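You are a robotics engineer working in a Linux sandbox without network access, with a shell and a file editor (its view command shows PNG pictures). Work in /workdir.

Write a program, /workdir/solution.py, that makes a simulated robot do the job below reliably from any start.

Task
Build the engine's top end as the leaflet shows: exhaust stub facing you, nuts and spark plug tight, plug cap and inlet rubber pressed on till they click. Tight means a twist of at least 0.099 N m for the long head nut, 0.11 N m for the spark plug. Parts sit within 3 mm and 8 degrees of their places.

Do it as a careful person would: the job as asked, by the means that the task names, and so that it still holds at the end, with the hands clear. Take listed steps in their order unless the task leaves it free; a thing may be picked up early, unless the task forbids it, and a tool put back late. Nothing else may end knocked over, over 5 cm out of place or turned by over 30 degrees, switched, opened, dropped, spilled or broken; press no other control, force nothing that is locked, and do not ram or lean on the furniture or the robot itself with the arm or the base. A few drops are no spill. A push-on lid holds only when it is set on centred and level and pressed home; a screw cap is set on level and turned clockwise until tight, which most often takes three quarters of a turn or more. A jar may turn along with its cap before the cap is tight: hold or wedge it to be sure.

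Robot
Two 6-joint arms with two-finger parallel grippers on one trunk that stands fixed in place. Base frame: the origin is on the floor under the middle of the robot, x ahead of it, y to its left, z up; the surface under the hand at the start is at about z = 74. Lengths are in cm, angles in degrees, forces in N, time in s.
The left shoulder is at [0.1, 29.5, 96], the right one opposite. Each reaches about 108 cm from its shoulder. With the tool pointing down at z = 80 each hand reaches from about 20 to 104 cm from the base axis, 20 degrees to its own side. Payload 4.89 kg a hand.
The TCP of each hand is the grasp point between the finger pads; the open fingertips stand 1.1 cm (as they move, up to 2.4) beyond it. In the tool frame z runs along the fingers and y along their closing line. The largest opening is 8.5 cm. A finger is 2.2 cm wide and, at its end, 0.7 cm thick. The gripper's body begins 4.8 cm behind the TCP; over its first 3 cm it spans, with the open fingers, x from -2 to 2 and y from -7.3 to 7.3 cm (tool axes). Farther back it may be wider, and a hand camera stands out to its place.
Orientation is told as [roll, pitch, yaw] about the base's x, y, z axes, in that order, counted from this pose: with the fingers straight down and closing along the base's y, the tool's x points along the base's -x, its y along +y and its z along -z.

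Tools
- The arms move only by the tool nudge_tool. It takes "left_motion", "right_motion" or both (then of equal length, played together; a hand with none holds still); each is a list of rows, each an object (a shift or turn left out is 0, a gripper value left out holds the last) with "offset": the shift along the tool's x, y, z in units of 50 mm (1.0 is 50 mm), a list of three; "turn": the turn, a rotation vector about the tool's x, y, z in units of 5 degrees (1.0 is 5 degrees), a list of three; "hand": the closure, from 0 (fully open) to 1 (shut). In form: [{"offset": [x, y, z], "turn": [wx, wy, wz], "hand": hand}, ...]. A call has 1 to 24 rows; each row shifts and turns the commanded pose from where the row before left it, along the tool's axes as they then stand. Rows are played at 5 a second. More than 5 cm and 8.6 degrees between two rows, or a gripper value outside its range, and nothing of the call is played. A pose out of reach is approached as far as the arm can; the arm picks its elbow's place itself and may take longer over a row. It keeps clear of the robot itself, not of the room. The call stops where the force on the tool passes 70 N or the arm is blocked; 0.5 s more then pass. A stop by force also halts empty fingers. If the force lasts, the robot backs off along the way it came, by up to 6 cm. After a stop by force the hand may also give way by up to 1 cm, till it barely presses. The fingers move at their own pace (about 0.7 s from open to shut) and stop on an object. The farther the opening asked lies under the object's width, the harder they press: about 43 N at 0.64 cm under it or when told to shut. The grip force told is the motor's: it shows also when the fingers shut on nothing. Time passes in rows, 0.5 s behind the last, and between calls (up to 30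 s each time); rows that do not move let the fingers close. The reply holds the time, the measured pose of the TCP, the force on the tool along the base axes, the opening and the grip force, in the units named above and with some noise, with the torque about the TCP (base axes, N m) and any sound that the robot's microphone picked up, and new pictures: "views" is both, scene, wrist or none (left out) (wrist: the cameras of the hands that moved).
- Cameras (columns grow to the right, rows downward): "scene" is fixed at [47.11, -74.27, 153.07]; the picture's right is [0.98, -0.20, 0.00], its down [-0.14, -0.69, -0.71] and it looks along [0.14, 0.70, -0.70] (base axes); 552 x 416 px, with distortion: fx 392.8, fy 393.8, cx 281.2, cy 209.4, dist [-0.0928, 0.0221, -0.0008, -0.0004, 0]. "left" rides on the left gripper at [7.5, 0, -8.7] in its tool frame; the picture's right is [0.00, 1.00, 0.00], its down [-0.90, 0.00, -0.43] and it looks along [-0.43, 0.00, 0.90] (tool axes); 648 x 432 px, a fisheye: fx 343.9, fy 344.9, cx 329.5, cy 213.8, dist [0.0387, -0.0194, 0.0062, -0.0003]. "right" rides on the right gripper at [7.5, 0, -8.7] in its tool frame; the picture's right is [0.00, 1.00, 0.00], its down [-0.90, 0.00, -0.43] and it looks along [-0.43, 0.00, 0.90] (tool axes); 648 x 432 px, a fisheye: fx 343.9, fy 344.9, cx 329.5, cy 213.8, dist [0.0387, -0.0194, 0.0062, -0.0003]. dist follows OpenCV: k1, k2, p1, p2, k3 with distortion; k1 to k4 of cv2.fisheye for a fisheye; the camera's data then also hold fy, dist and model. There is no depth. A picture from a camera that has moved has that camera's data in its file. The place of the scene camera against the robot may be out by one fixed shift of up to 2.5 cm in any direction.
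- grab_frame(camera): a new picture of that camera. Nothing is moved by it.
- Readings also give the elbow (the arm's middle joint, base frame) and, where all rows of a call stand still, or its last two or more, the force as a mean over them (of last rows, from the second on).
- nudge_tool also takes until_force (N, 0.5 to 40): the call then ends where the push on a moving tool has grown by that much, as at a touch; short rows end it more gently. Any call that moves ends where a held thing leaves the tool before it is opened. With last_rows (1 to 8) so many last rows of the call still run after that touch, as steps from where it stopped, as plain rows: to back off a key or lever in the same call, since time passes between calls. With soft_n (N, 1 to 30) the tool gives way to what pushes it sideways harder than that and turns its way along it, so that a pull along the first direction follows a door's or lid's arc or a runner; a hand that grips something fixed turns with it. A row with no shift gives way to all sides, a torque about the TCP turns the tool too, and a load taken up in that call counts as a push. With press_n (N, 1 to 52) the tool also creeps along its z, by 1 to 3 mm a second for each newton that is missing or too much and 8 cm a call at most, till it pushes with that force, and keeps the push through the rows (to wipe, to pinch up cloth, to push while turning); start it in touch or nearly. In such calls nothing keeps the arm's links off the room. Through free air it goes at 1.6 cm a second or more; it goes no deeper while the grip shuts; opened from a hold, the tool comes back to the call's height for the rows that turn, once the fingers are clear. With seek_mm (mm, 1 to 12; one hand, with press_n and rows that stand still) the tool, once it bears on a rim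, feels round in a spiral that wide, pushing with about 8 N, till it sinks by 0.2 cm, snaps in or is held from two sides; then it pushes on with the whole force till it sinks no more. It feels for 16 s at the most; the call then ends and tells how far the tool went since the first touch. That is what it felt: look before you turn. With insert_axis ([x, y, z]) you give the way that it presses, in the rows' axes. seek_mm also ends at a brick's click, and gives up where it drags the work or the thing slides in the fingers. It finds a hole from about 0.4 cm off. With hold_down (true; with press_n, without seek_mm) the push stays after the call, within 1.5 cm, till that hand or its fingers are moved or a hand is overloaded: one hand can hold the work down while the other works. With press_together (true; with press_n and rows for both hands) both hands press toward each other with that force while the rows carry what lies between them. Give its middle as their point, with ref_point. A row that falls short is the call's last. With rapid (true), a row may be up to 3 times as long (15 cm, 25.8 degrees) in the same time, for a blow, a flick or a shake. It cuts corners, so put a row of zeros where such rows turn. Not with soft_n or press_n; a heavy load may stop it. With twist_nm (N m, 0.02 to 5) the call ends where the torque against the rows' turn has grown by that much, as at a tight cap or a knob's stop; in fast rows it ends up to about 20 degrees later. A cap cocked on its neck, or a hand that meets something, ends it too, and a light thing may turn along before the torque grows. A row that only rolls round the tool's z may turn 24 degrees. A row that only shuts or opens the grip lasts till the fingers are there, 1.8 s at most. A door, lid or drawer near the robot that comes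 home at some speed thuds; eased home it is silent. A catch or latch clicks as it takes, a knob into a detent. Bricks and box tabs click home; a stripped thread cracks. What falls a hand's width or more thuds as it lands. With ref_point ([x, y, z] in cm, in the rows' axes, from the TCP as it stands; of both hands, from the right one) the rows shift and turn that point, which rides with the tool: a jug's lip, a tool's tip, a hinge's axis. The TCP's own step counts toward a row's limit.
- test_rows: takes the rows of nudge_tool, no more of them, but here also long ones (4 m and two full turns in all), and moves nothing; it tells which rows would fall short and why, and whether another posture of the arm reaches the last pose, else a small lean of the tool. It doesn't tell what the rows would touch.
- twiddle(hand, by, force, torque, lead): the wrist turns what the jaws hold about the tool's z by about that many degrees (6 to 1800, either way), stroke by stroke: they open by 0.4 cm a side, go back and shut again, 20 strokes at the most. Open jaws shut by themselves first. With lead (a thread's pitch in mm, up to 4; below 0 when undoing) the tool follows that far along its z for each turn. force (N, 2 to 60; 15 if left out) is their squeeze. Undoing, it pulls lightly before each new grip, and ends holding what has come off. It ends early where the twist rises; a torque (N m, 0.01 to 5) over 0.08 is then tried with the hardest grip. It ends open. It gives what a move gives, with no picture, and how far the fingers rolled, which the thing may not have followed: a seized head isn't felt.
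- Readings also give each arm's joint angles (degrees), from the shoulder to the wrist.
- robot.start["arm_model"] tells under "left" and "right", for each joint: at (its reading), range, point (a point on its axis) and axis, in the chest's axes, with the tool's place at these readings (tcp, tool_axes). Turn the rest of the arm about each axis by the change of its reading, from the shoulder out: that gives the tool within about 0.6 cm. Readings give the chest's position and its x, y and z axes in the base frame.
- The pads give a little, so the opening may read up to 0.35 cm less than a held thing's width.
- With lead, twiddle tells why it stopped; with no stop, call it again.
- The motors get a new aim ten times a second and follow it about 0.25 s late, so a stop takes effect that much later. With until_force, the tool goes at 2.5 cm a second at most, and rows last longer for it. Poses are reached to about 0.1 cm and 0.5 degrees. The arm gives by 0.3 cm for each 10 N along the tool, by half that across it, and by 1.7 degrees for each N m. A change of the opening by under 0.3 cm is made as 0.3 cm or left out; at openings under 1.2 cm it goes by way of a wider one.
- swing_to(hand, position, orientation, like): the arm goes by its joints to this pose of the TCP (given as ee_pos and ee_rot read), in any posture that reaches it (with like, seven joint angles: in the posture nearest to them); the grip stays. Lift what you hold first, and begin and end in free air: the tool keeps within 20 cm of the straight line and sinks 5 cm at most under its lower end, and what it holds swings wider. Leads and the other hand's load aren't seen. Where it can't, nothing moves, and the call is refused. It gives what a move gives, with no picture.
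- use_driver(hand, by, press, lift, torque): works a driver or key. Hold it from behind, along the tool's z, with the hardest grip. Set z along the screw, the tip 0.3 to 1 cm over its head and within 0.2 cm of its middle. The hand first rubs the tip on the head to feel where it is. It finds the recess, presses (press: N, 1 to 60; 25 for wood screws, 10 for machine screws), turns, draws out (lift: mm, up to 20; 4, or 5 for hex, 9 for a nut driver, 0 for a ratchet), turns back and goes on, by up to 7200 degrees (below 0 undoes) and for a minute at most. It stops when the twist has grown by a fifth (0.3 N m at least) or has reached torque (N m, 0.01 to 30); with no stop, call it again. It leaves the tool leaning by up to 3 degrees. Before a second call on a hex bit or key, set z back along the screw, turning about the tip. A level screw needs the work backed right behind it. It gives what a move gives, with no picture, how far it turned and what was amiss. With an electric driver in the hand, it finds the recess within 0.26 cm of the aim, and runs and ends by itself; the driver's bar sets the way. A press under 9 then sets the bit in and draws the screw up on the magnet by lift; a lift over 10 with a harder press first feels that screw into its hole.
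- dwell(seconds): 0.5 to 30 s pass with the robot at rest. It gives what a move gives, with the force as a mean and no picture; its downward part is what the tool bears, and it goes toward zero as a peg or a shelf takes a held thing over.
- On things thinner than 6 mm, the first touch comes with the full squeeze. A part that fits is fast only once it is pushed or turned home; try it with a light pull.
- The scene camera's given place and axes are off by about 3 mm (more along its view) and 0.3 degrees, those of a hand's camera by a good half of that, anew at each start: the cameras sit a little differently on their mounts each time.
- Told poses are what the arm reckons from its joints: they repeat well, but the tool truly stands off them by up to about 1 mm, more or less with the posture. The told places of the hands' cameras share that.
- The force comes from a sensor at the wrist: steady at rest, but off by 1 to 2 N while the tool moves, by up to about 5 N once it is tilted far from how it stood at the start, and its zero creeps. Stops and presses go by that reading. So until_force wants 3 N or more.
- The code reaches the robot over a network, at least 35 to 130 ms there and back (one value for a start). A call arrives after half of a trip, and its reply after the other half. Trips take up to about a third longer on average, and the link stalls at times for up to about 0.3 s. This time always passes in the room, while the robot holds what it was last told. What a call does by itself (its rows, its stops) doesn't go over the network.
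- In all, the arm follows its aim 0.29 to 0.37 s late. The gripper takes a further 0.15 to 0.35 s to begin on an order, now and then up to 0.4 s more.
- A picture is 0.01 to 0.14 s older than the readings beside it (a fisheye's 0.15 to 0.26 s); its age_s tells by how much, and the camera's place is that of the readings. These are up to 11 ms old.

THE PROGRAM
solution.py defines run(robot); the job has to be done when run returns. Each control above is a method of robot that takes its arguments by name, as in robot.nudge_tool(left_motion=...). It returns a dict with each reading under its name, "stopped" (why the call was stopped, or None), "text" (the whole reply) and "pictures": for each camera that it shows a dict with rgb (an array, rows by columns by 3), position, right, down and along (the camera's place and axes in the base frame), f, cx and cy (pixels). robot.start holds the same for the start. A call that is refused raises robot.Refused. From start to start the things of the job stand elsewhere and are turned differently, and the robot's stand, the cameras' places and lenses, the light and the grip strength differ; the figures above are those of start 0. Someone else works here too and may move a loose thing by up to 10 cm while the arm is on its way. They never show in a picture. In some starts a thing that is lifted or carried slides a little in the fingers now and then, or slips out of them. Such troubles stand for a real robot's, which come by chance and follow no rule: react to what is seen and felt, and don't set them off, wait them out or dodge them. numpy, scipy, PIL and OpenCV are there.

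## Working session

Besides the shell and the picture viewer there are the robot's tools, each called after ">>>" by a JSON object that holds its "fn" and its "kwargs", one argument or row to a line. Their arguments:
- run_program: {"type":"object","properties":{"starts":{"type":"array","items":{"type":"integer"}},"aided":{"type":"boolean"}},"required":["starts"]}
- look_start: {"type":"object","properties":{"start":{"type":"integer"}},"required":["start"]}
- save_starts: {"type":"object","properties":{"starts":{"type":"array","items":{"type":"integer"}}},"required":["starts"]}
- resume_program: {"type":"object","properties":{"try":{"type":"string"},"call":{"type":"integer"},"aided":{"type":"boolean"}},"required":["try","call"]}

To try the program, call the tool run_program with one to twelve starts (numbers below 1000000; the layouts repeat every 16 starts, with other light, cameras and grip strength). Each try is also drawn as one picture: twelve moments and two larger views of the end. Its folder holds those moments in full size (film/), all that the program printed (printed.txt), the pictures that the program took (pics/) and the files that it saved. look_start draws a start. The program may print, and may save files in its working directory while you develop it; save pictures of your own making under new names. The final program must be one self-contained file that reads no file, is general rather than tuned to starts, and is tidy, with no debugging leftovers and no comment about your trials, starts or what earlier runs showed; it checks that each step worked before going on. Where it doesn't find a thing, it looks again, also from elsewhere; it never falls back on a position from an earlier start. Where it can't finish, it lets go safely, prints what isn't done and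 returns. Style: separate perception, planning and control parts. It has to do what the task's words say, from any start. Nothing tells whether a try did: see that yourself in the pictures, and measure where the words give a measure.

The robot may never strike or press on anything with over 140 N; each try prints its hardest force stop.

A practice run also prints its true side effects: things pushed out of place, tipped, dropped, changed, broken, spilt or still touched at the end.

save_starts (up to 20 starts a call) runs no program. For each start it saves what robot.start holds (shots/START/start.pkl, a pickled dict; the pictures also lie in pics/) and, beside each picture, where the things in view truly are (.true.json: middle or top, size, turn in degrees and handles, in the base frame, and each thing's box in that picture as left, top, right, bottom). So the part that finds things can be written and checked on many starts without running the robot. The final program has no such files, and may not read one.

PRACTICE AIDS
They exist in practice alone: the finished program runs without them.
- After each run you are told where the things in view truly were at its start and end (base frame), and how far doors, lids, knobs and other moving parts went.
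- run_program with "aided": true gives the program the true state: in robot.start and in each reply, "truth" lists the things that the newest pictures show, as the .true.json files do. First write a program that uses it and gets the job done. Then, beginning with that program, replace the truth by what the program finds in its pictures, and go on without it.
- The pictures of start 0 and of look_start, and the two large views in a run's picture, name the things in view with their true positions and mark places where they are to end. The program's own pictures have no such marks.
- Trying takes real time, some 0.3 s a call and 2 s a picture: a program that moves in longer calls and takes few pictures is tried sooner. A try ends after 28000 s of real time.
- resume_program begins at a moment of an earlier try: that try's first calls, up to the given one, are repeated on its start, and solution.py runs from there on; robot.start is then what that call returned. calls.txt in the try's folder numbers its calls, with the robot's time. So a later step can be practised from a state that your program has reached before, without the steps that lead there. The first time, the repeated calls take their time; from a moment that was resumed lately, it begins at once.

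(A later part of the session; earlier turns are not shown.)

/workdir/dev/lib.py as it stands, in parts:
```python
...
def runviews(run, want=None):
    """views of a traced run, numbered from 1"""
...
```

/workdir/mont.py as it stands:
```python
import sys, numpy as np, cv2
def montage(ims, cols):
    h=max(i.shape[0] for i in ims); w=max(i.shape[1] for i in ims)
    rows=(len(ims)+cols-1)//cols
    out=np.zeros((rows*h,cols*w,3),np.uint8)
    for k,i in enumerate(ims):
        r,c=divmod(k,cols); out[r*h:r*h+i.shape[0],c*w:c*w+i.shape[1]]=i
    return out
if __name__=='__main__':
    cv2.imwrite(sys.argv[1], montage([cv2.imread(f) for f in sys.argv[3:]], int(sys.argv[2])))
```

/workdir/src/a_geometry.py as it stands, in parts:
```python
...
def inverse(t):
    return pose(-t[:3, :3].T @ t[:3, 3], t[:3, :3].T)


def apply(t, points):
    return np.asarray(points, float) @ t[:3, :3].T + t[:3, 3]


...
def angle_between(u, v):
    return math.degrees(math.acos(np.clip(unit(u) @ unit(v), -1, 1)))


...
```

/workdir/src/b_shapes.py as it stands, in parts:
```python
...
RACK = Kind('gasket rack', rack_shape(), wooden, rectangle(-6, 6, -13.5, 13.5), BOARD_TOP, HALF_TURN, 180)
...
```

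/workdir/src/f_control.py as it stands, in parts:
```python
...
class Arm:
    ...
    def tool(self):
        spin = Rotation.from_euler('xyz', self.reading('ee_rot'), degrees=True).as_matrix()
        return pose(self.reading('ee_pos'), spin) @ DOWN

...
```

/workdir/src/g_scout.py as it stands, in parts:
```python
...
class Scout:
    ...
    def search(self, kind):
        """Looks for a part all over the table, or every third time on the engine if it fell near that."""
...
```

View /workdir/v/a.png

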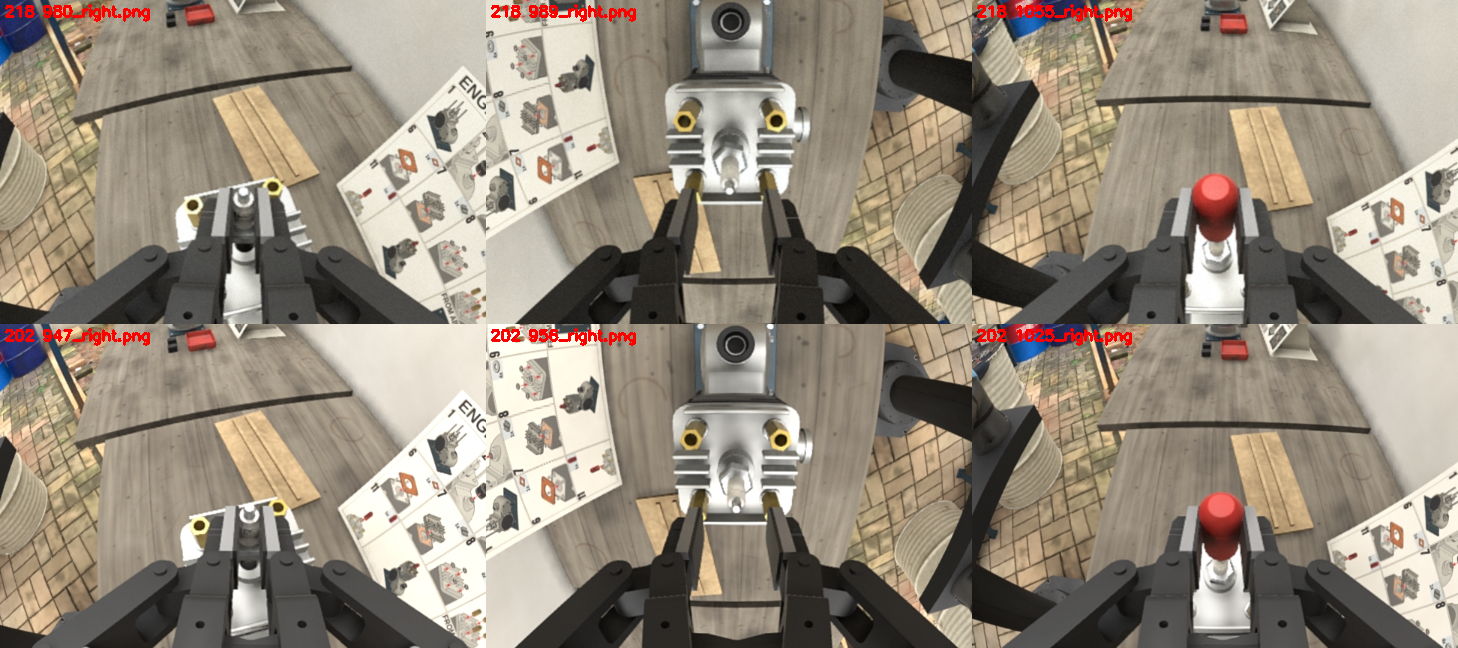

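View /workdir/v/b.png

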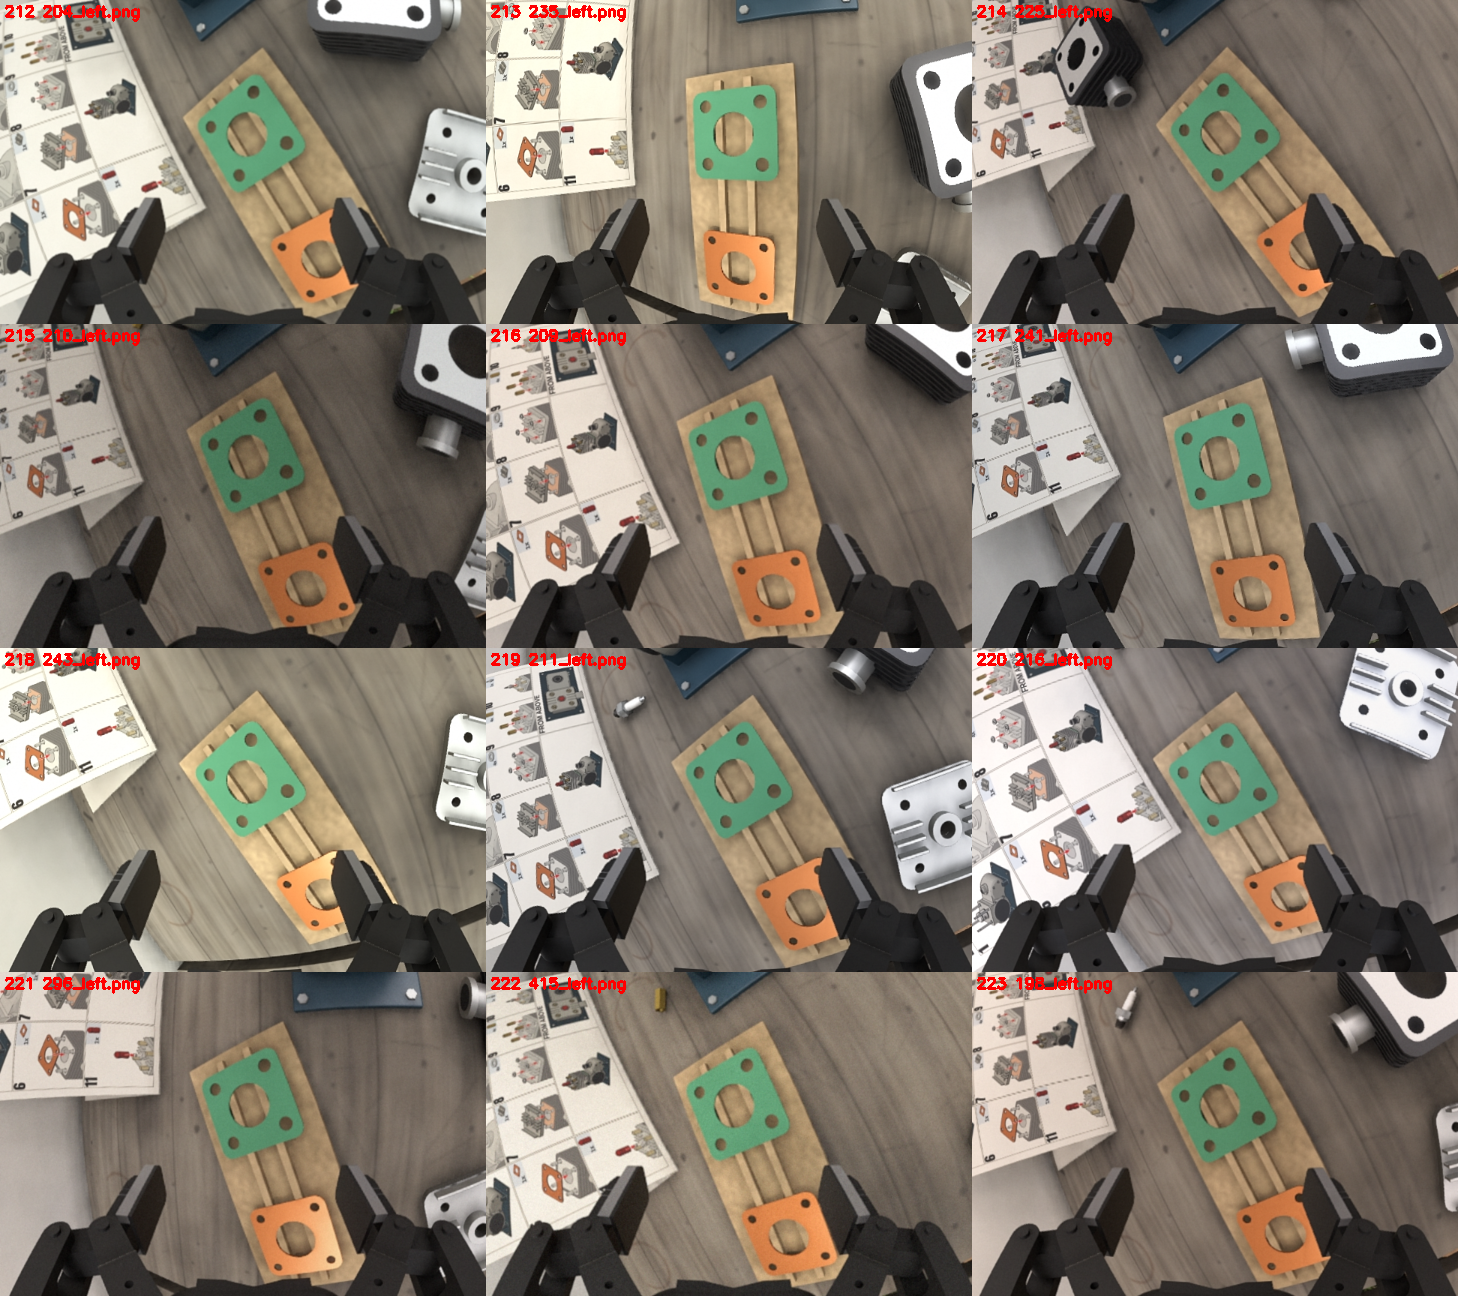

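```bash
cd /workdir; python3 - <<'E'
import cv2, glob, numpy as np, re, json
def pics(d): return sorted(glob.glob(d+'/pics/*.png'),key=lambda f:int(re.findall(r'(\d+)_\w+\.png',f)[0]))
def tile(f,d,size=(486,324)):
    im=cv2.resize(cv2.imread(f),size); cv2.putText(im,d[-3:]+' '+f.split('/')[-1],(4,16),0,0.5,(0,0,255),2); return im
def sheet(ims,n,name):
    while len(ims)%n: ims.append(np.zeros_like(ims[0]))
    cv2.imwrite(name,np.vstack([np.hstack(ims[i:i+n]) for i in range(0,len(ims),n)]))
ims=[]
for d in sorted(glob.glob('runs/054_start*')):
    fs=[f for f in pics(d) if 'scene' not in f]; first=None
    for i,f in enumerate(fs):
        j=json.load(open(f[:-4]+'.json')); im=cv2.imread(f)[120:,170:490].astype(int); b,g,r=im[...,0],im[...,1],im[...,2]
        if j['position'][2]>98 and ((g>r*1.25)&(g>b*1.05)&(g>50)).sum()>5000: first=i; break
    k=first-1
    while json.load(open(fs[k][:-4]+'.json'))['position'][2]<100 or ((lambda im:((im[...,1]>im[...,2]*1.25)&(im[...,1]>im[...,0]*1.05)&(im[...,1]>50)).sum())(cv2.imread(fs[k])[120:,170:490].astype(int))>3000): k-=1
    ims.append(tile(fs[k],d))
sheet(ims,3,'v/b.png')
E
```

```text
(no output)
```

View /workdir/v/b.png

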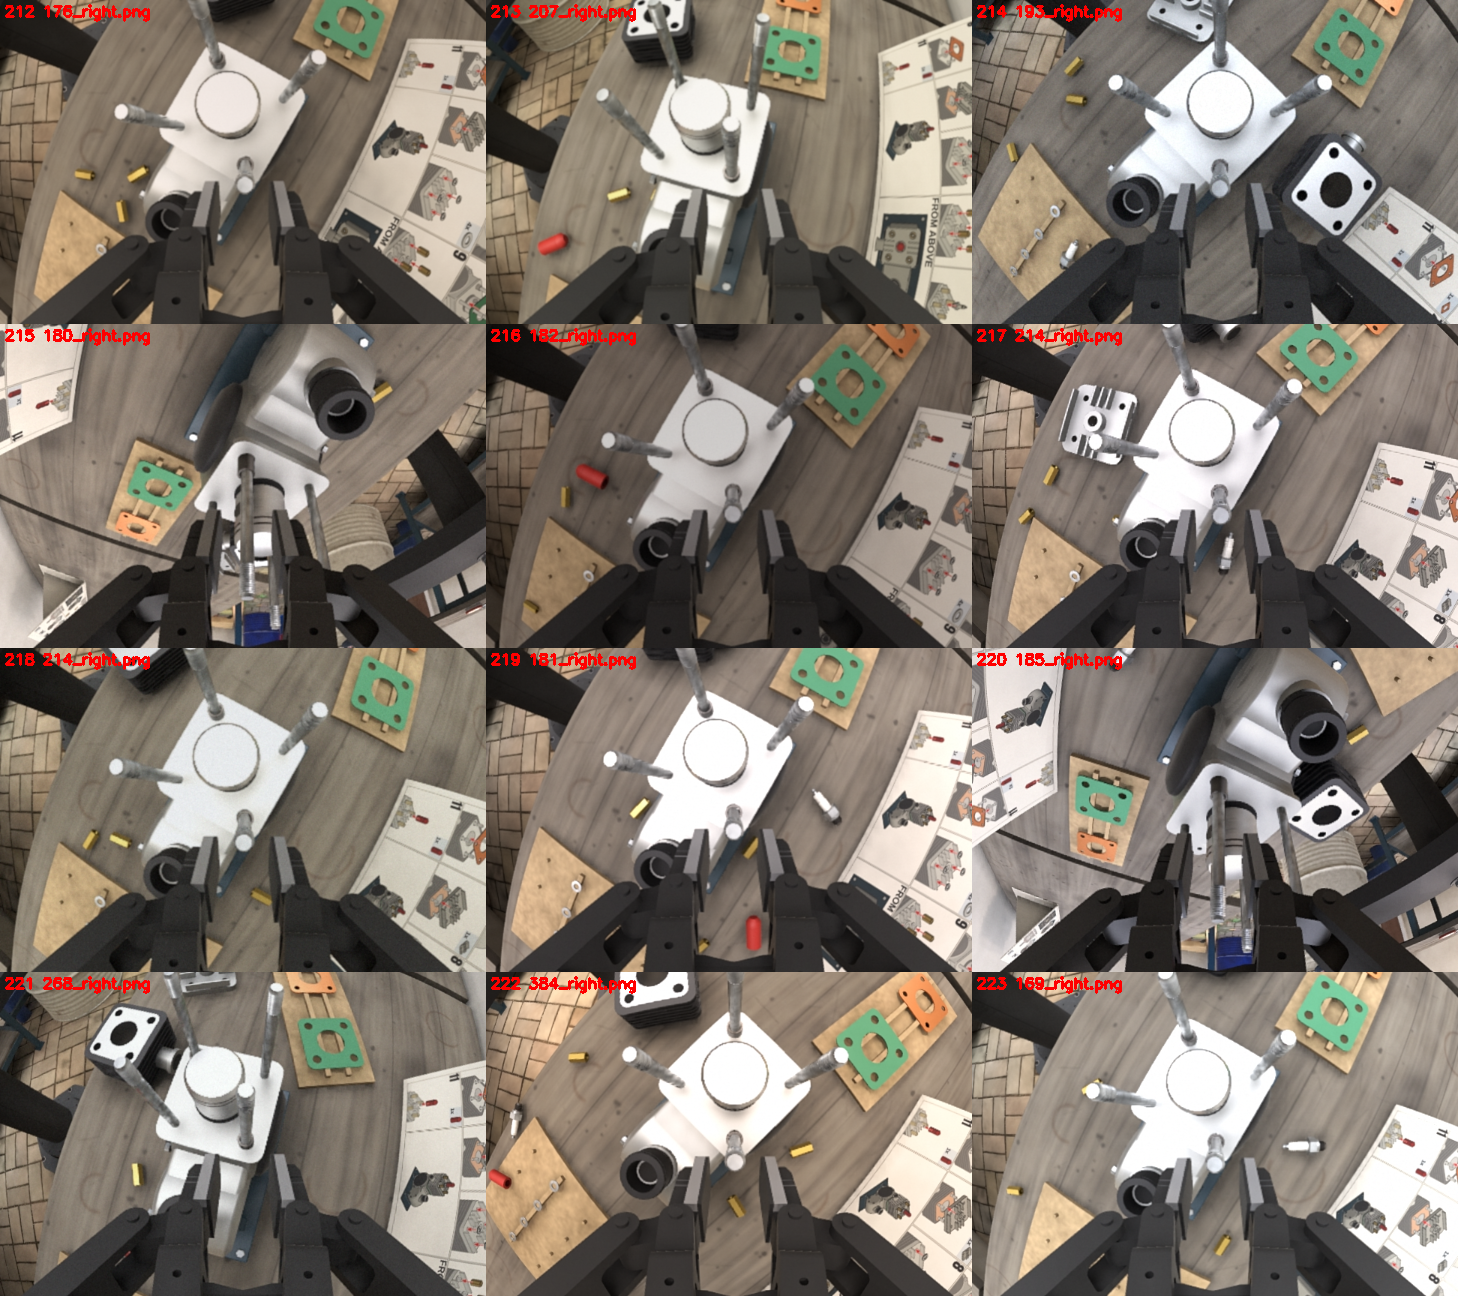

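```bash
cd /workdir; python3 - <<'E'
import cv2, glob, numpy as np, re, json
def pics(d): return sorted(glob.glob(d+'/pics/*.png'),key=lambda f:int(re.findall(r'(\d+)_\w+\.png',f)[0]))
d='runs/054_start222'
fs=[f for f in pics(d) if 'scene' not in f and 410<int(re.findall(r'(\d+)_\w+\.png',f)[0])<720]
print([f.split('/')[-1][:-4] for f in fs])
ims=[]
for f in fs[:30]:
    im=cv2.resize(cv2.imread(f),(300,200)); cv2.putText(im,f.split('/')[-1],(4,16),0,0.5,(0,0,255),2); ims.append(im)
while len(ims)%5: ims.append(np.zeros_like(ims[0]))
cv2.imwrite('v/a.png',np.vstack([np.hstack(ims[i:i+5]) for i in range(0,len(ims),5)]))
E
grep -n "SETBACK\|====" runs/039_start110/log.txt | cut -c1-120 | head -30; grep -A22 "==== green" runs/039_start110/log.txt | cut -c1-170
```

```text
['415_left', '419_left', '422_left', '433_left', '436_left', '439_left', '449_left', '452_left', '455_left', '464_left', '467_left', '470_left', '480_left', '483_left', '493_left', '496_left', '499_left', '503_left', '506_left', '509_left', '512_left', '521_left', '524_left', '528_left', '538_left', '541_left', '544_left', '554_left', '557_left', '560_left', '570_left', '573_left', '583_left', '586_left', '589_left', '592_left', '596_left', '599_left', '602_left', '605_left', '608_left', '611_left', '615_right', '618_right', '621_right', '624_right', '628_right', '633_right', '636_right', '640_right', '643_right', '647_right', '651_right', '655_right', '658_right', '663_left', '666_left', '670_left', '679_left', '682_left', '685_left', '692_left', '695_left', '706_left', '709_left', '712_left', '719_left']
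24:  31   50.5 ==== inlet rubber (0.0, -9.82)
37:  48  115.9 SETBACK the right arm did not get through (stopped in row 13 (right hand): the held thing left the tool; 
66:  89  220.3 ==== dowel (-2.9, 2.9)
101: 143  347.6 ==== dowel (2.9, -2.9)
136: 198  468.9 ==== green gasket (0.0, 0.0)
148: 214  504.5 SETBACK the fingers missed the green gasket
168: 242  552.7 ==== barrel (0.0, 0.0)
191: 272  627.7 ==== copper gasket (0.0, 0.0)
203: 287  659.2 SETBACK the fingers missed the copper gasket
215: 302  687.6 SETBACK the fingers missed the copper gasket
241: 341  760.5 ==== head (0.0, 0.0)
261: 371  815.0 ==== washer (-2.9, 2.9)
280: 405  887.6 ==== washer (2.9, -2.9)
299: 431  939.6 ==== washer (2.9, 2.9)
318: 459  999.1 ==== washer (-2.9, -2.9)
337: 486 1052.0 ==== head nut (-2.9, 2.9)
350: 506 1109.5 SETBACK the left arm did not get through (stopped in row 20 (left hand): the held thing left the tool; t
370: 539 1193.9 SETBACK the head nut slipped out
445: 649 1454.5 ==== head nut (2.9, -2.9)
525: 761 1697.8 ==== head nut (2.9, 2.9)
591: 856 1900.5 ==== head nut (-2.9, -2.9)
604: 877 1946.6 SETBACK the head nut has turned in the fingers
620: 902 2011.5 SETBACK the right arm did not get through (stopped in row 19 (right hand): the held thing left the tool;
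694:1009 2262.6 ==== spark plug (0.0, 0.0)
748:1082 2429.2 ==== plug cap (0.0, 0.0)
 198  468.9 ==== green gasket (0.0, 0.0)
 198  468.9 plan left cost 0.68 lean 0 open 3.6 direct True
 200  480.3    . l 18  [69.83 17.92 88.74] w 8.51 g 0.1 F [-1.9  1.2 -0.1] Tz 0.1 
 203  486.6    . l 20  [74.59 16.68 89.48] w 8.51 g 0.0 F [-1.6  0.3  0. ] Tz 0.07 
 205  487.6 detect green gasket v[36, 37]: [72.92 11.29 75.71] c0.60 s0.96 z1.00
 205  487.6 plan left cost 0.56 lean 0 open 3.6 direct True
 205  487.6 -- pick [72.92 11.29 75.71] z1.00
 206  492.5    . l 14  [69.65 11.57 83.64] w 3.66 g 0.1 F [-1.   0.3  0.2] Tz 0.0 
 208  493.6 again v38 s0.96/0.96 d[-0.02  0.04 -0.  ]
 210  497.2    . l 7 {'until_force': 5} [69.68 11.56 77.96] w 3.66 g 0.1 F [-1.7  0.5  3.4] Tz 0.03 
 211  499.0    . l 2  [69.71 11.53 78.07] w 0.0 g 35.2 F [-0.5 -0.1  5.9] Tz 0.01 
 213  502.8    . l 2  [69.72 11.57 78.15] w 3.66 g 0.0 F [-0.4  0.4  0.6] Tz 0.0 
 214  504.5 SETBACK the fingers missed the green gasket
 214  504.5 plan left cost 0.55 lean 0 open 3.6 direct True
 215  508.6    . l 7  [69.65 10.02 90.23] w 8.51 g 0.0 F [-1.3  0.3 -0.7] Tz -0.02 
 218  513.9    . l 15  [74.74 16.74 89.4 ] w 8.51 g 0.2 F [-1.4  0.1  0.1] Tz 0.06 
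 220  515.0 detect green gasket v[39, 40]: [75.11 11.33 75.73] c0.59 s0.99 z1.00
 220  515.0 plan left cost 0.56 lean 0 open 3.6 direct True
 220  515.0 -- pick [75.11 11.33 75.73] z1.00
 221  519.9    . l 14  [71.88 11.4  83.7 ] w 3.63 g 0.0 F [-1.1  0.5  0. ] Tz 0.01 
 223  521.0 again v41 s0.98/0.99 d[-0.02  0.05 -0.  ]
 226  526.0    . l 7 {'until_force': 5} [71.82 11.42 77.85] w 3.63 g 0.0 F [-1.2  0.2  0.2] Tz 0.01 
 227  527.8    . l 2  [71.86 11.42 78.  ] w 2.26 g 43.9 F [-2.2  0.4  4.9] Tz 0.02 
```

View /workdir/v/a.png

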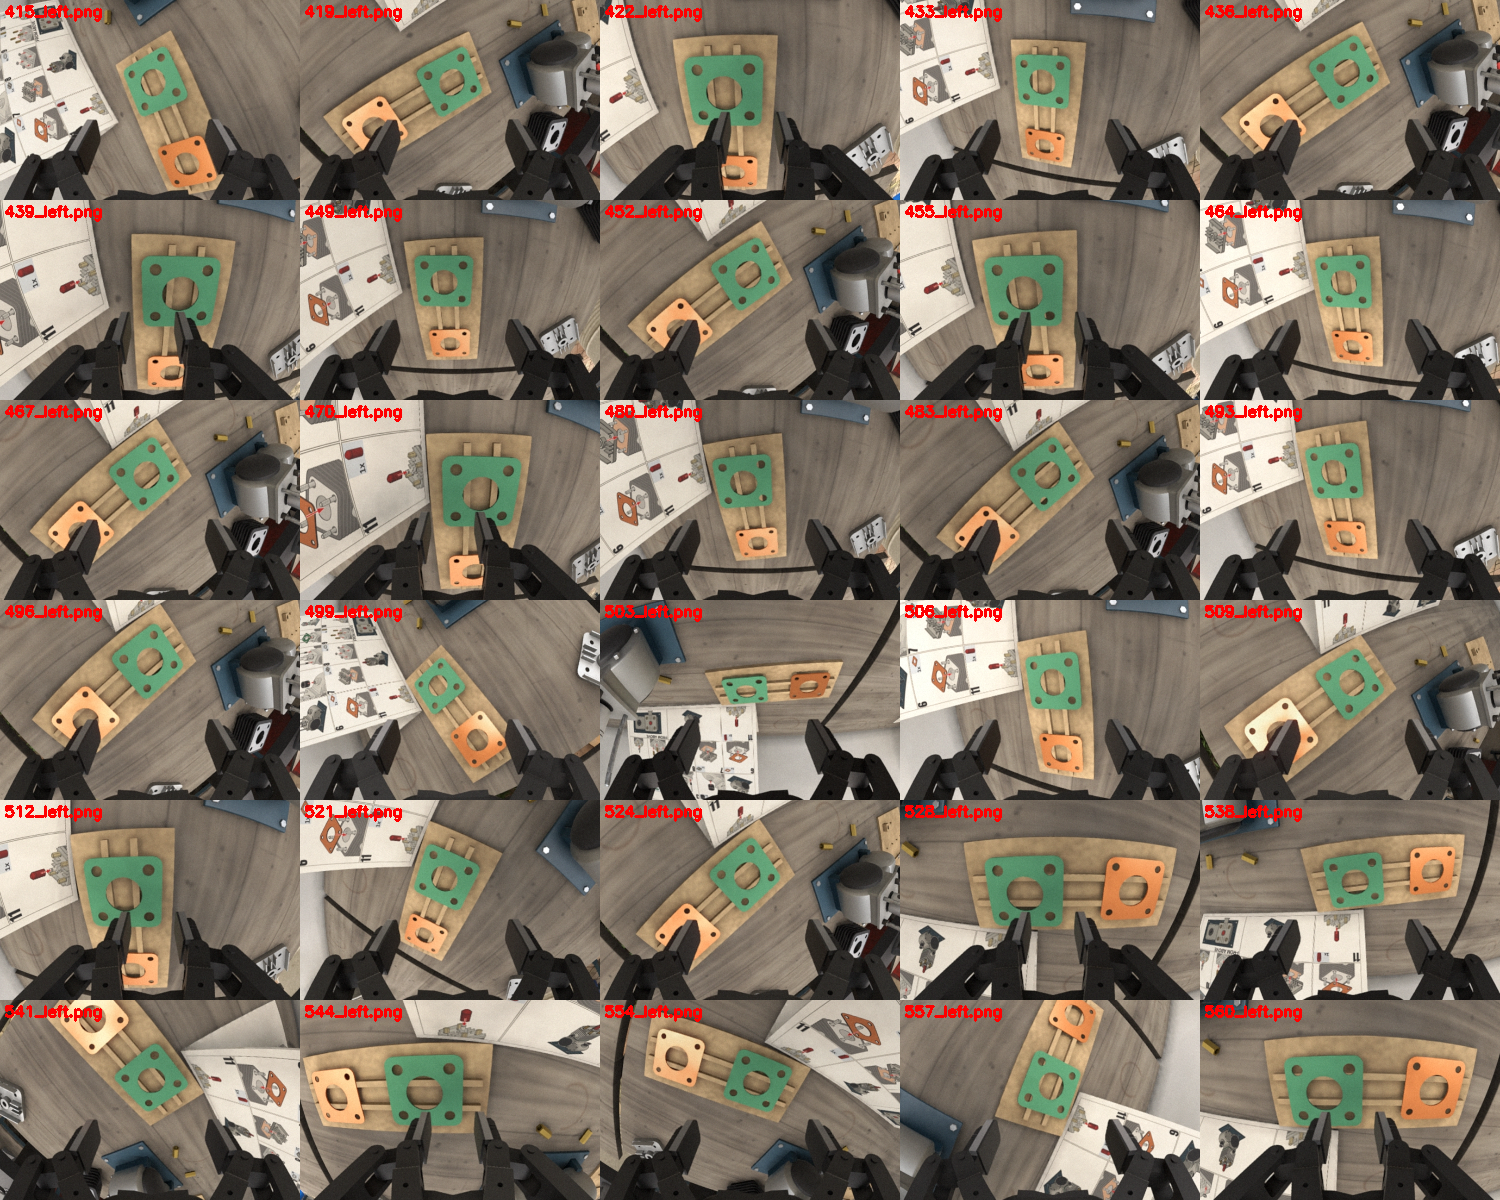

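```bash
cd /workdir; grep -n "def rack_shape" -A12 src/b_shapes.py; grep -n "^RACK\|^GREEN\|^COPPER" -A1 src/b_shapes.py; grep -n "def gasket_shape" -A10 src/b_shapes.py; grep -n "def hand_spheres" -A28 src/e_plan1.py; grep -n "def fingertip" -A6 src/*.py | head -12; cat > dev/t_rail.py <<'E'
exec(open('/workdir/dev/lib.py').read())
import re
for f in sorted(glob.glob('/workdir/runs/03[89]*/log.txt')):
    run=f.split('/')[-2]; T=open(f).read()
    for what in ('green gasket','copper gasket'):
        L=T.split('==== '+what)
        if len(L)<2: continue
        sec=L[1].split('====')[0]
        for part in sec.split('-- pick')[1:]:
            m=re.search(r'again v(\d+)',part); d=re.search(r"until_force': 5\} \[(.*?)\] w ([\d.]+) g [\d.]+ F \[(.*?)\].*\n.*?\[(.*?)\] w ([\d.]+) g ([\d.]+) F \[(.*?)\]",part)
            if not m or not d: continue
            n=int(m.group(1)); v=runviews(run,{n})[n]
            rack=[t for t in v.world.things if t.kind is RACK][0].pose; g=[t for t in v.world.things if t.kind.name==what][0].pose
            tcp=np.array(d.group(1).split(),float); R=inverse(rack); y=R[:3,:3]@v.tool[:3,1]
            print(run[4:],what[:5],'gasket',apply(R,g[:3,3]).round(2),'tcp',apply(R,tcp).round(2),'y',y.round(1),'lean %.0f'%angle_between(v.tool[:3,2],-Z),'open',d.group(2),'Fz',d.group(3).split()[2],'->w',d.group(5),'Fz',d.group(7).split()[2])
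E
timeout 550 python3 dev/t_rail.py
```

```text
100:def rack_shape():
101-    return Shape([Prism(rectangle(-6, 6, -13.5, 13.5), 0, BOARD_TOP, edges='t')]
102-                 + [Prism(rectangle(x - 0.38, x + 0.38, -12.5, 12.5), BOARD_TOP, RAIL_TOP, edges='t') for x in (-1.6, 1.6)], 0.5)
103-
104-
105-def leaflet_shape():
106-    """The leaflet on its stand; the origin is the middle of its lower edge."""
107-    return Shape([Prism(rectangle(0, 30.6, -21.2, 21.2), -6, 0, place=turn(Y, -LEAFLET_LEAN), tone=1, edges='t')], 1.0)
108-
109-
110-def gasket_shape(side, bore, hole, tone):
111-    return Shape([Prism(rounded_square(side, 1.0), 0, 0.2, tone=tone, edges='t'), Mark(circle(bore), 0.2, -tone)]
112-                 + [Mark(circle(hole, *stud), 0.2) for stud in STUDS])
240:RACK = Kind('gasket rack', rack_shape(), wooden, rectangle(-6, 6, -13.5, 13.5), BOARD_TOP, HALF_TURN, 180)
241:GREEN = Kind('green gasket', gasket_shape(8.8, 2.15, 0.635, 1), green, rounded_square(8.8, 1), 0.2, SQUARE, 90, 0.2, 0, (-1, 1, 0))
242:COPPER = Kind('copper gasket', gasket_shape(8.0, 2.05, 0.446, 0), coppery, rounded_square(8, 1), 0.2, SQUARE, 90, 0.2)
243-BARREL = Kind('barrel', barrel_shape(), bright, rounded_square(8.05, 1), 6.8, SQUARE, 360, 6.8)
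110:def gasket_shape(side, bore, hole, tone):
111-    return Shape([Prism(rounded_square(side, 1.0), 0, 0.2, tone=tone, edges='t'), Mark(circle(bore), 0.2, -tone)]
112-                 + [Mark(circle(hole, *stud), 0.2) for stud in STUDS])
113-
114-
115-def exhaust_stub():
116-    level_axis = shift(z=2.7) @ turn(Y, -90)
117-    return [Prism(circle(1.65), 6.7, 7.3, place=level_axis), Prism(circle(1.35), 4.8, 6.7, place=level_axis, edges='s')]
118-
119-
120-def barrel_shape():
src/b_shapes.py:12:def fingertip(width):
src/b_shapes.py-13-    """How far the fingertips stand beyond the TCP at this opening."""
src/b_shapes.py-14-    return float(np.interp(width, [0, 1.7, 2.5, 3.4, 4.25, 5.4, 6.44, 7.5, 8.53],
src/b_shapes.py-15-                           [2.42, 2.44, 2.41, 2.35, 2.26, 2.08, 1.85, 1.53, 1.1]))
src/b_shapes.py-16-
src/b_shapes.py-17-
src/b_shapes.py-18-def open_pad_edges():
--
src/e_plan3_grasp.py:55:def fingertips_on(frame, lean, width):
src/e_plan3_grasp.py-56-    """The tool closing along the frame's y, with the lowest part of its rounded fingertips at the origin."""
src/e_plan3_grasp.py-57-    return frame @ DOWN @ turn(Y, lean) @ shift(x=0.8 * np.sign(lean), z=-fingertip(width))
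src/e_plan3_grasp.py-58-
start33 green gasket [0.   7.02 1.67] tcp [0.   3.73 3.88] y [-0. -1.  0.] lean 0 open 3.69 Fz 0.4 ->w 2.24 Fz 0.4
start33 coppe gasket [ 0.03 -7.03  1.67] tcp [  0.03 -10.02   3.94] y [-0. -1.  0.] lean 0 open 3.38 Fz 0.6 ->w 1.98 Fz 0.8
start34 green gasket [0.01 6.99 1.64] tcp [ 0.06 10.26  3.84] y [-0. -1. -0.] lean 0 open 3.64 Fz 0.4 ->w 2.24 Fz 0.4
start34 coppe gasket [ 0.01 -7.03  1.64] tcp [ 0.03 -4.03  3.91] y [-0. -1. -0.] lean 0 open 3.32 Fz 0.8 ->w 1.96 Fz 0.6
start36 green gasket [-0.01 -6.99  1.61] tcp [ 0.02 -3.7   3.86] y [-0.  1. -0.] lean 0 open 3.59 Fz 0.3 ->w 2.24 Fz 0.6
start36 coppe gasket [-0.03  7.06  1.66] tcp [-0.02 10.06  3.95] y [0. 1. 0.] lean 0 open 3.35 Fz 0. ->w 1.95 Fz 0.2
start37 green gasket [ 0.08 -6.97  1.65] tcp [ 0.01 -3.57  3.81] y [-0.  1. -0.] lean 1 open 3.69 Fz 1.1 ->w 2.24 Fz 1.1
start37 coppe gasket [0.03 7.14 1.66] tcp [0.01 4.07 3.91] y [-0.  1. -0.] lean 0 open 3.35 Fz 0.5 ->w 1.96 Fz 0.7
start37 coppe gasket [-1.15  0.04  1.63] tcp [ 1.16 -1.92  4.15] y [ 0.8 -0.6 -0. ] lean 25 open 3.4 Fz -0.2 ->w 1.96 Fz 0.1
start40 green gasket [0.02 7.01 1.65] tcp [ 0.05 10.18  3.81] y [ 0. -1. -0.] lean 0 open 3.69 Fz 0.2 ->w 2.25 Fz 0.4
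start40 coppe gasket [ 0.04 -7.06  1.63] tcp [ 0.02 -3.99  3.92] y [-0. -1. -0.] lean 0 open 3.39 Fz 0.1 ->w 1.95 Fz 0.2
start41 green gasket [0.   6.99 1.67] tcp [0.07 3.7  3.85] y [0. 1. 0.] lean 0 open 3.67 Fz -0.1 ->w 2.22 Fz 0.3
start41 coppe gasket [ 0.05 -7.03  1.7 ] tcp [ -0.   -10.04   4.01] y [ 0. -1.  0.] lean 0 open 3.31 Fz 0.5 ->w 1.95 Fz 0.3
start44 green gasket [-0.01 -6.99  1.64] tcp [-0.04 -3.7   3.77] y [-0.  1. -0.] lean 0 open 3.61 Fz 0.9 ->w 2.23 Fz 0.8
start44 coppe gasket [-0.01  7.08  1.68] tcp [-0.03 10.02  3.94] y [-0.  1. -0.] lean 0 open 3.36 Fz 0.8 ->w 1.96 Fz 0.9
start45 green gasket [ 0.   -7.06  1.69] tcp [ 0.07 -3.8   3.83] y [-0.  1.  0.] lean 0 open 3.65 Fz 0. ->w 2.25 Fz -0.1
start45 coppe gasket [0.07 7.02 1.73] tcp [ 0.05 10.05  4.01] y [ 0. -1. -0.] lean 0 open 3.35 Fz 0.2 ->w 1.95 Fz 0.2
start48 green gasket [-0.06 -7.16  1.65] tcp [-0.02 -3.83  3.88] y [-0.  1.  0.] lean 0 open 3.64 Fz -0.5 ->w 2.24 Fz -0.3
start48 coppe gasket [-0.01  6.96  1.7 ] tcp [-0.11  9.93  3.97] y [0. 1. 0.] lean 0 open 3.36 Fz -0.7 ->w 1.96 Fz -0.3
start50 green gasket [0.   6.98 1.72] tcp [ 0.01 10.23  3.94] y [ 0. -1. -0.] lean 0 open 3.68 Fz -0.5 ->w 2.24 Fz -0.3
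start50 coppe gasket [ 0.03 -7.07  1.72] tcp [  0.01 -10.12   3.94] y [ 0. -1.  0.] lean 0 open 3.35 Fz -0.6 ->w 1.96 Fz -0.4
start51 green gasket [ 0.01 -6.96  1.68] tcp [-0.02 -3.66  3.89] y [ 0.  1. -0.] lean 0 open 3.68 Fz -0.1 ->w 2.24 Fz -0.1
start51 coppe gasket [-0.02  7.08  1.67] tcp [0.03 4.05 3.94] y [-0.  1. -0.] lean 0 open 3.32 Fz -0.8 ->w 1.96 Fz -0.8
start54 green gasket [ 0.   -7.09  1.61] tcp [ -0.02 -10.33   3.78] y [ 0.  1. -0.] lean 0 open 3.68 Fz 0.7 ->w 2.24 Fz 0.7
start54 coppe gasket [-0.03  6.93  1.65] tcp [0.   3.89 3.89] y [ 0.  1. -0.] lean 0 open 3.36 Fz 0.3 ->w 1.96 Fz 0.3
start101 green gasket [ 0.   -6.93  1.61] tcp [-0.06 -3.59  3.75] y [-0.  1. -0.] lean 0 open 3.64 Fz 0.7 ->w 2.23 Fz 1.
start101 coppe gasket [0.01 7.14 1.67] tcp [-0.1   4.07  3.91] y [-0.  1. -0.] lean 0 open 3.31 Fz 1. ->w 1.96 Fz 0.8
start103 green gasket [0.04 6.97 1.64] tcp [0.1  3.65 3.85] y [ 0. -1. -0.] lean 0 open 3.58 Fz 0.3 ->w 2.24 Fz 0.6
start103 coppe gasket [ 0.08 -7.05  1.68] tcp [  0.06 -10.06   3.95] y [-0. -1. -0.] lean 0 open 3.36 Fz 0.4 ->w 1.95 Fz 0.6
start103 coppe gasket [-2.48 13.16  1.18] tcp [-5.29 15.1   3.56] y [ 0.9 -0.4  0.2] lean 10 open 3.36 Fz 0.9 ->w 3.36 Fz 0.2
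start105 green gasket [0.02 6.94 1.63] tcp [0.02 3.68 3.85] y [-0.  1.  0.] lean 0 open 3.63 Fz 0.4 ->w 2.24 Fz 0.6
start105 coppe gasket [ 0.08 -7.06  1.64] tcp [ 0.05 -4.08  3.92] y [-0. -1. -0.] lean 0 open 3.32 Fz -0.7 ->w 1.96 Fz -0.8
start105 coppe gasket [17.62 16.61 -0.05] tcp [18.65 13.73  2.77] y [ 0.3 -1.  -0. ] lean 13 open 3.32 Fz -0.1 ->w 3.32 Fz -0.3
start106 green gasket [-0.   -6.96  1.63] tcp [  0.02 -10.23   3.84] y [ 0.  1. -0.] lean 1 open 3.67 Fz 0.3 ->w 2.23 Fz 0.5
start106 coppe gasket [-0.03  7.11  1.71] tcp [ 0.05 10.14  3.97] y [0. 1. 0.] lean 0 open 3.38 Fz 0. ->w 1.94 Fz -0.2
start107 green gasket [ 0.01 -6.99  1.62] tcp [ -0.01 -10.21   3.82] y [-0.  1. -0.] lean 0 open 3.6 Fz -0.2 ->w 2.24 Fz 0.1
start107 coppe gasket [0.06 7.04 1.66] tcp [0.   4.03 3.92] y [-0.  1. -0.] lean 0 open 3.43 Fz -0.6 ->w 1.95 Fz -0.1
start108 green gasket [ 0.02 -7.    1.64] tcp [-0.02 -3.69  3.84] y [-0.  1.  0.] lean 0 open 3.67 Fz 0.1 ->w 2.22 Fz 0.3
start108 coppe gasket [0.01 7.05 1.69] tcp [ 0.01 10.08  3.95] y [ 0.  1. -0.] lean 0 open 3.31 Fz -0.5 ->w 1.95 Fz -0.3
start109 green gasket [-0.02 -6.95  1.66] tcp [-0.03 -3.53  3.84] y [-0.  1. -0.] lean 1 open 3.6 Fz 0.2 ->w 2.24 Fz 0.7
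start109 coppe gasket [0.06 7.15 1.73] tcp [ 0.06 10.17  4.03] y [ 0. -1. -0.] lean 0 open 3.32 Fz 0.8 ->w 1.96 Fz 1.8
start110 green gasket [ -1.72 -57.45   1.61] tcp [  1.53 -57.42   3.96] y [ 1.  0. -0.] lean 0 open 3.66 Fz 3.4 ->w 0.0 Fz 5.9
start110 green gasket [ -3.89 -57.68   1.63] tcp [ -0.61 -57.47   3.85] y [1.  0.1 0. ] lean 0 open 3.63 Fz 0.2 ->w 2.26 Fz 4.9
start110 coppe gasket [ -2.22 -71.58   1.71] tcp [  0.82 -71.36   3.96] y [ 1.   0.1 -0. ] lean 0 open 3.4 Fz 1.9 ->w 0.0 Fz 8.4
start110 coppe gasket [ -2.2  -71.55   1.67] tcp [ -5.27 -71.74   3.98] y [1.  0.1 0. ] lean 0 open 3.37 Fz 2. ->w 0.0 Fz 3.3
start110 coppe gasket [ -4.81 -71.53   1.39] tcp [ -5.62 -68.52   3.61] y [-0.1  1.  -0. ] lean 11 open 3.37 Fz 0.1 ->w 1.96 Fz 0.2
start111 green gasket [ 0.04 -7.    1.64] tcp [  0.02 -10.22   3.86] y [ 0.  1. -0.] lean 0 open 3.6 Fz 1.2 ->w 2.23 Fz 1.5
start111 coppe gasket [0.06 7.08 1.67] tcp [ 0.02 10.06  3.91] y [0. 1. 0.] lean 0 open 3.31 Fz 0.7 ->w 1.96 Fz 0.8
start96 green gasket [ 0.01 -7.1   1.62] tcp [ -0.04 -10.35   3.79] y [-0.  1.  0.] lean 0 open 3.63 Fz -0.2 ->w 2.25 Fz 0.
start96 coppe gasket [0.02 6.99 1.67] tcp [0.02 3.9  3.91] y [-0. -1.  0.] lean 0 open 3.4 Fz -0.6 ->w 1.95 Fz -0.8
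start97 green gasket [-0.01  6.98  1.66] tcp [0.04 3.66 3.88] y [-0. -1. -0.] lean 0 open 3.6 Fz 0.9 ->w 2.23 Fz 1.
start97 coppe gasket [ 0.01 -7.11  1.66] tcp [  0.03 -10.13   3.89] y [ 0. -1. -0.] lean 0 open 3.41 Fz 0.3 ->w 1.95 Fz 0.2
start98 green gasket [-0.01  6.99  1.6 ] tcp [0.01 3.66 3.8 ] y [ 0. -1.  0.] lean 0 open 3.67 Fz 0.8 ->w 2.23 Fz 1.1
start98 coppe gasket [ 0.04 -7.07  1.64] tcp [  0.04 -10.08   3.85] y [-0. -1. -0.] lean 0 open 3.31 Fz 0.3 ->w 1.94 Fz 0.4
```

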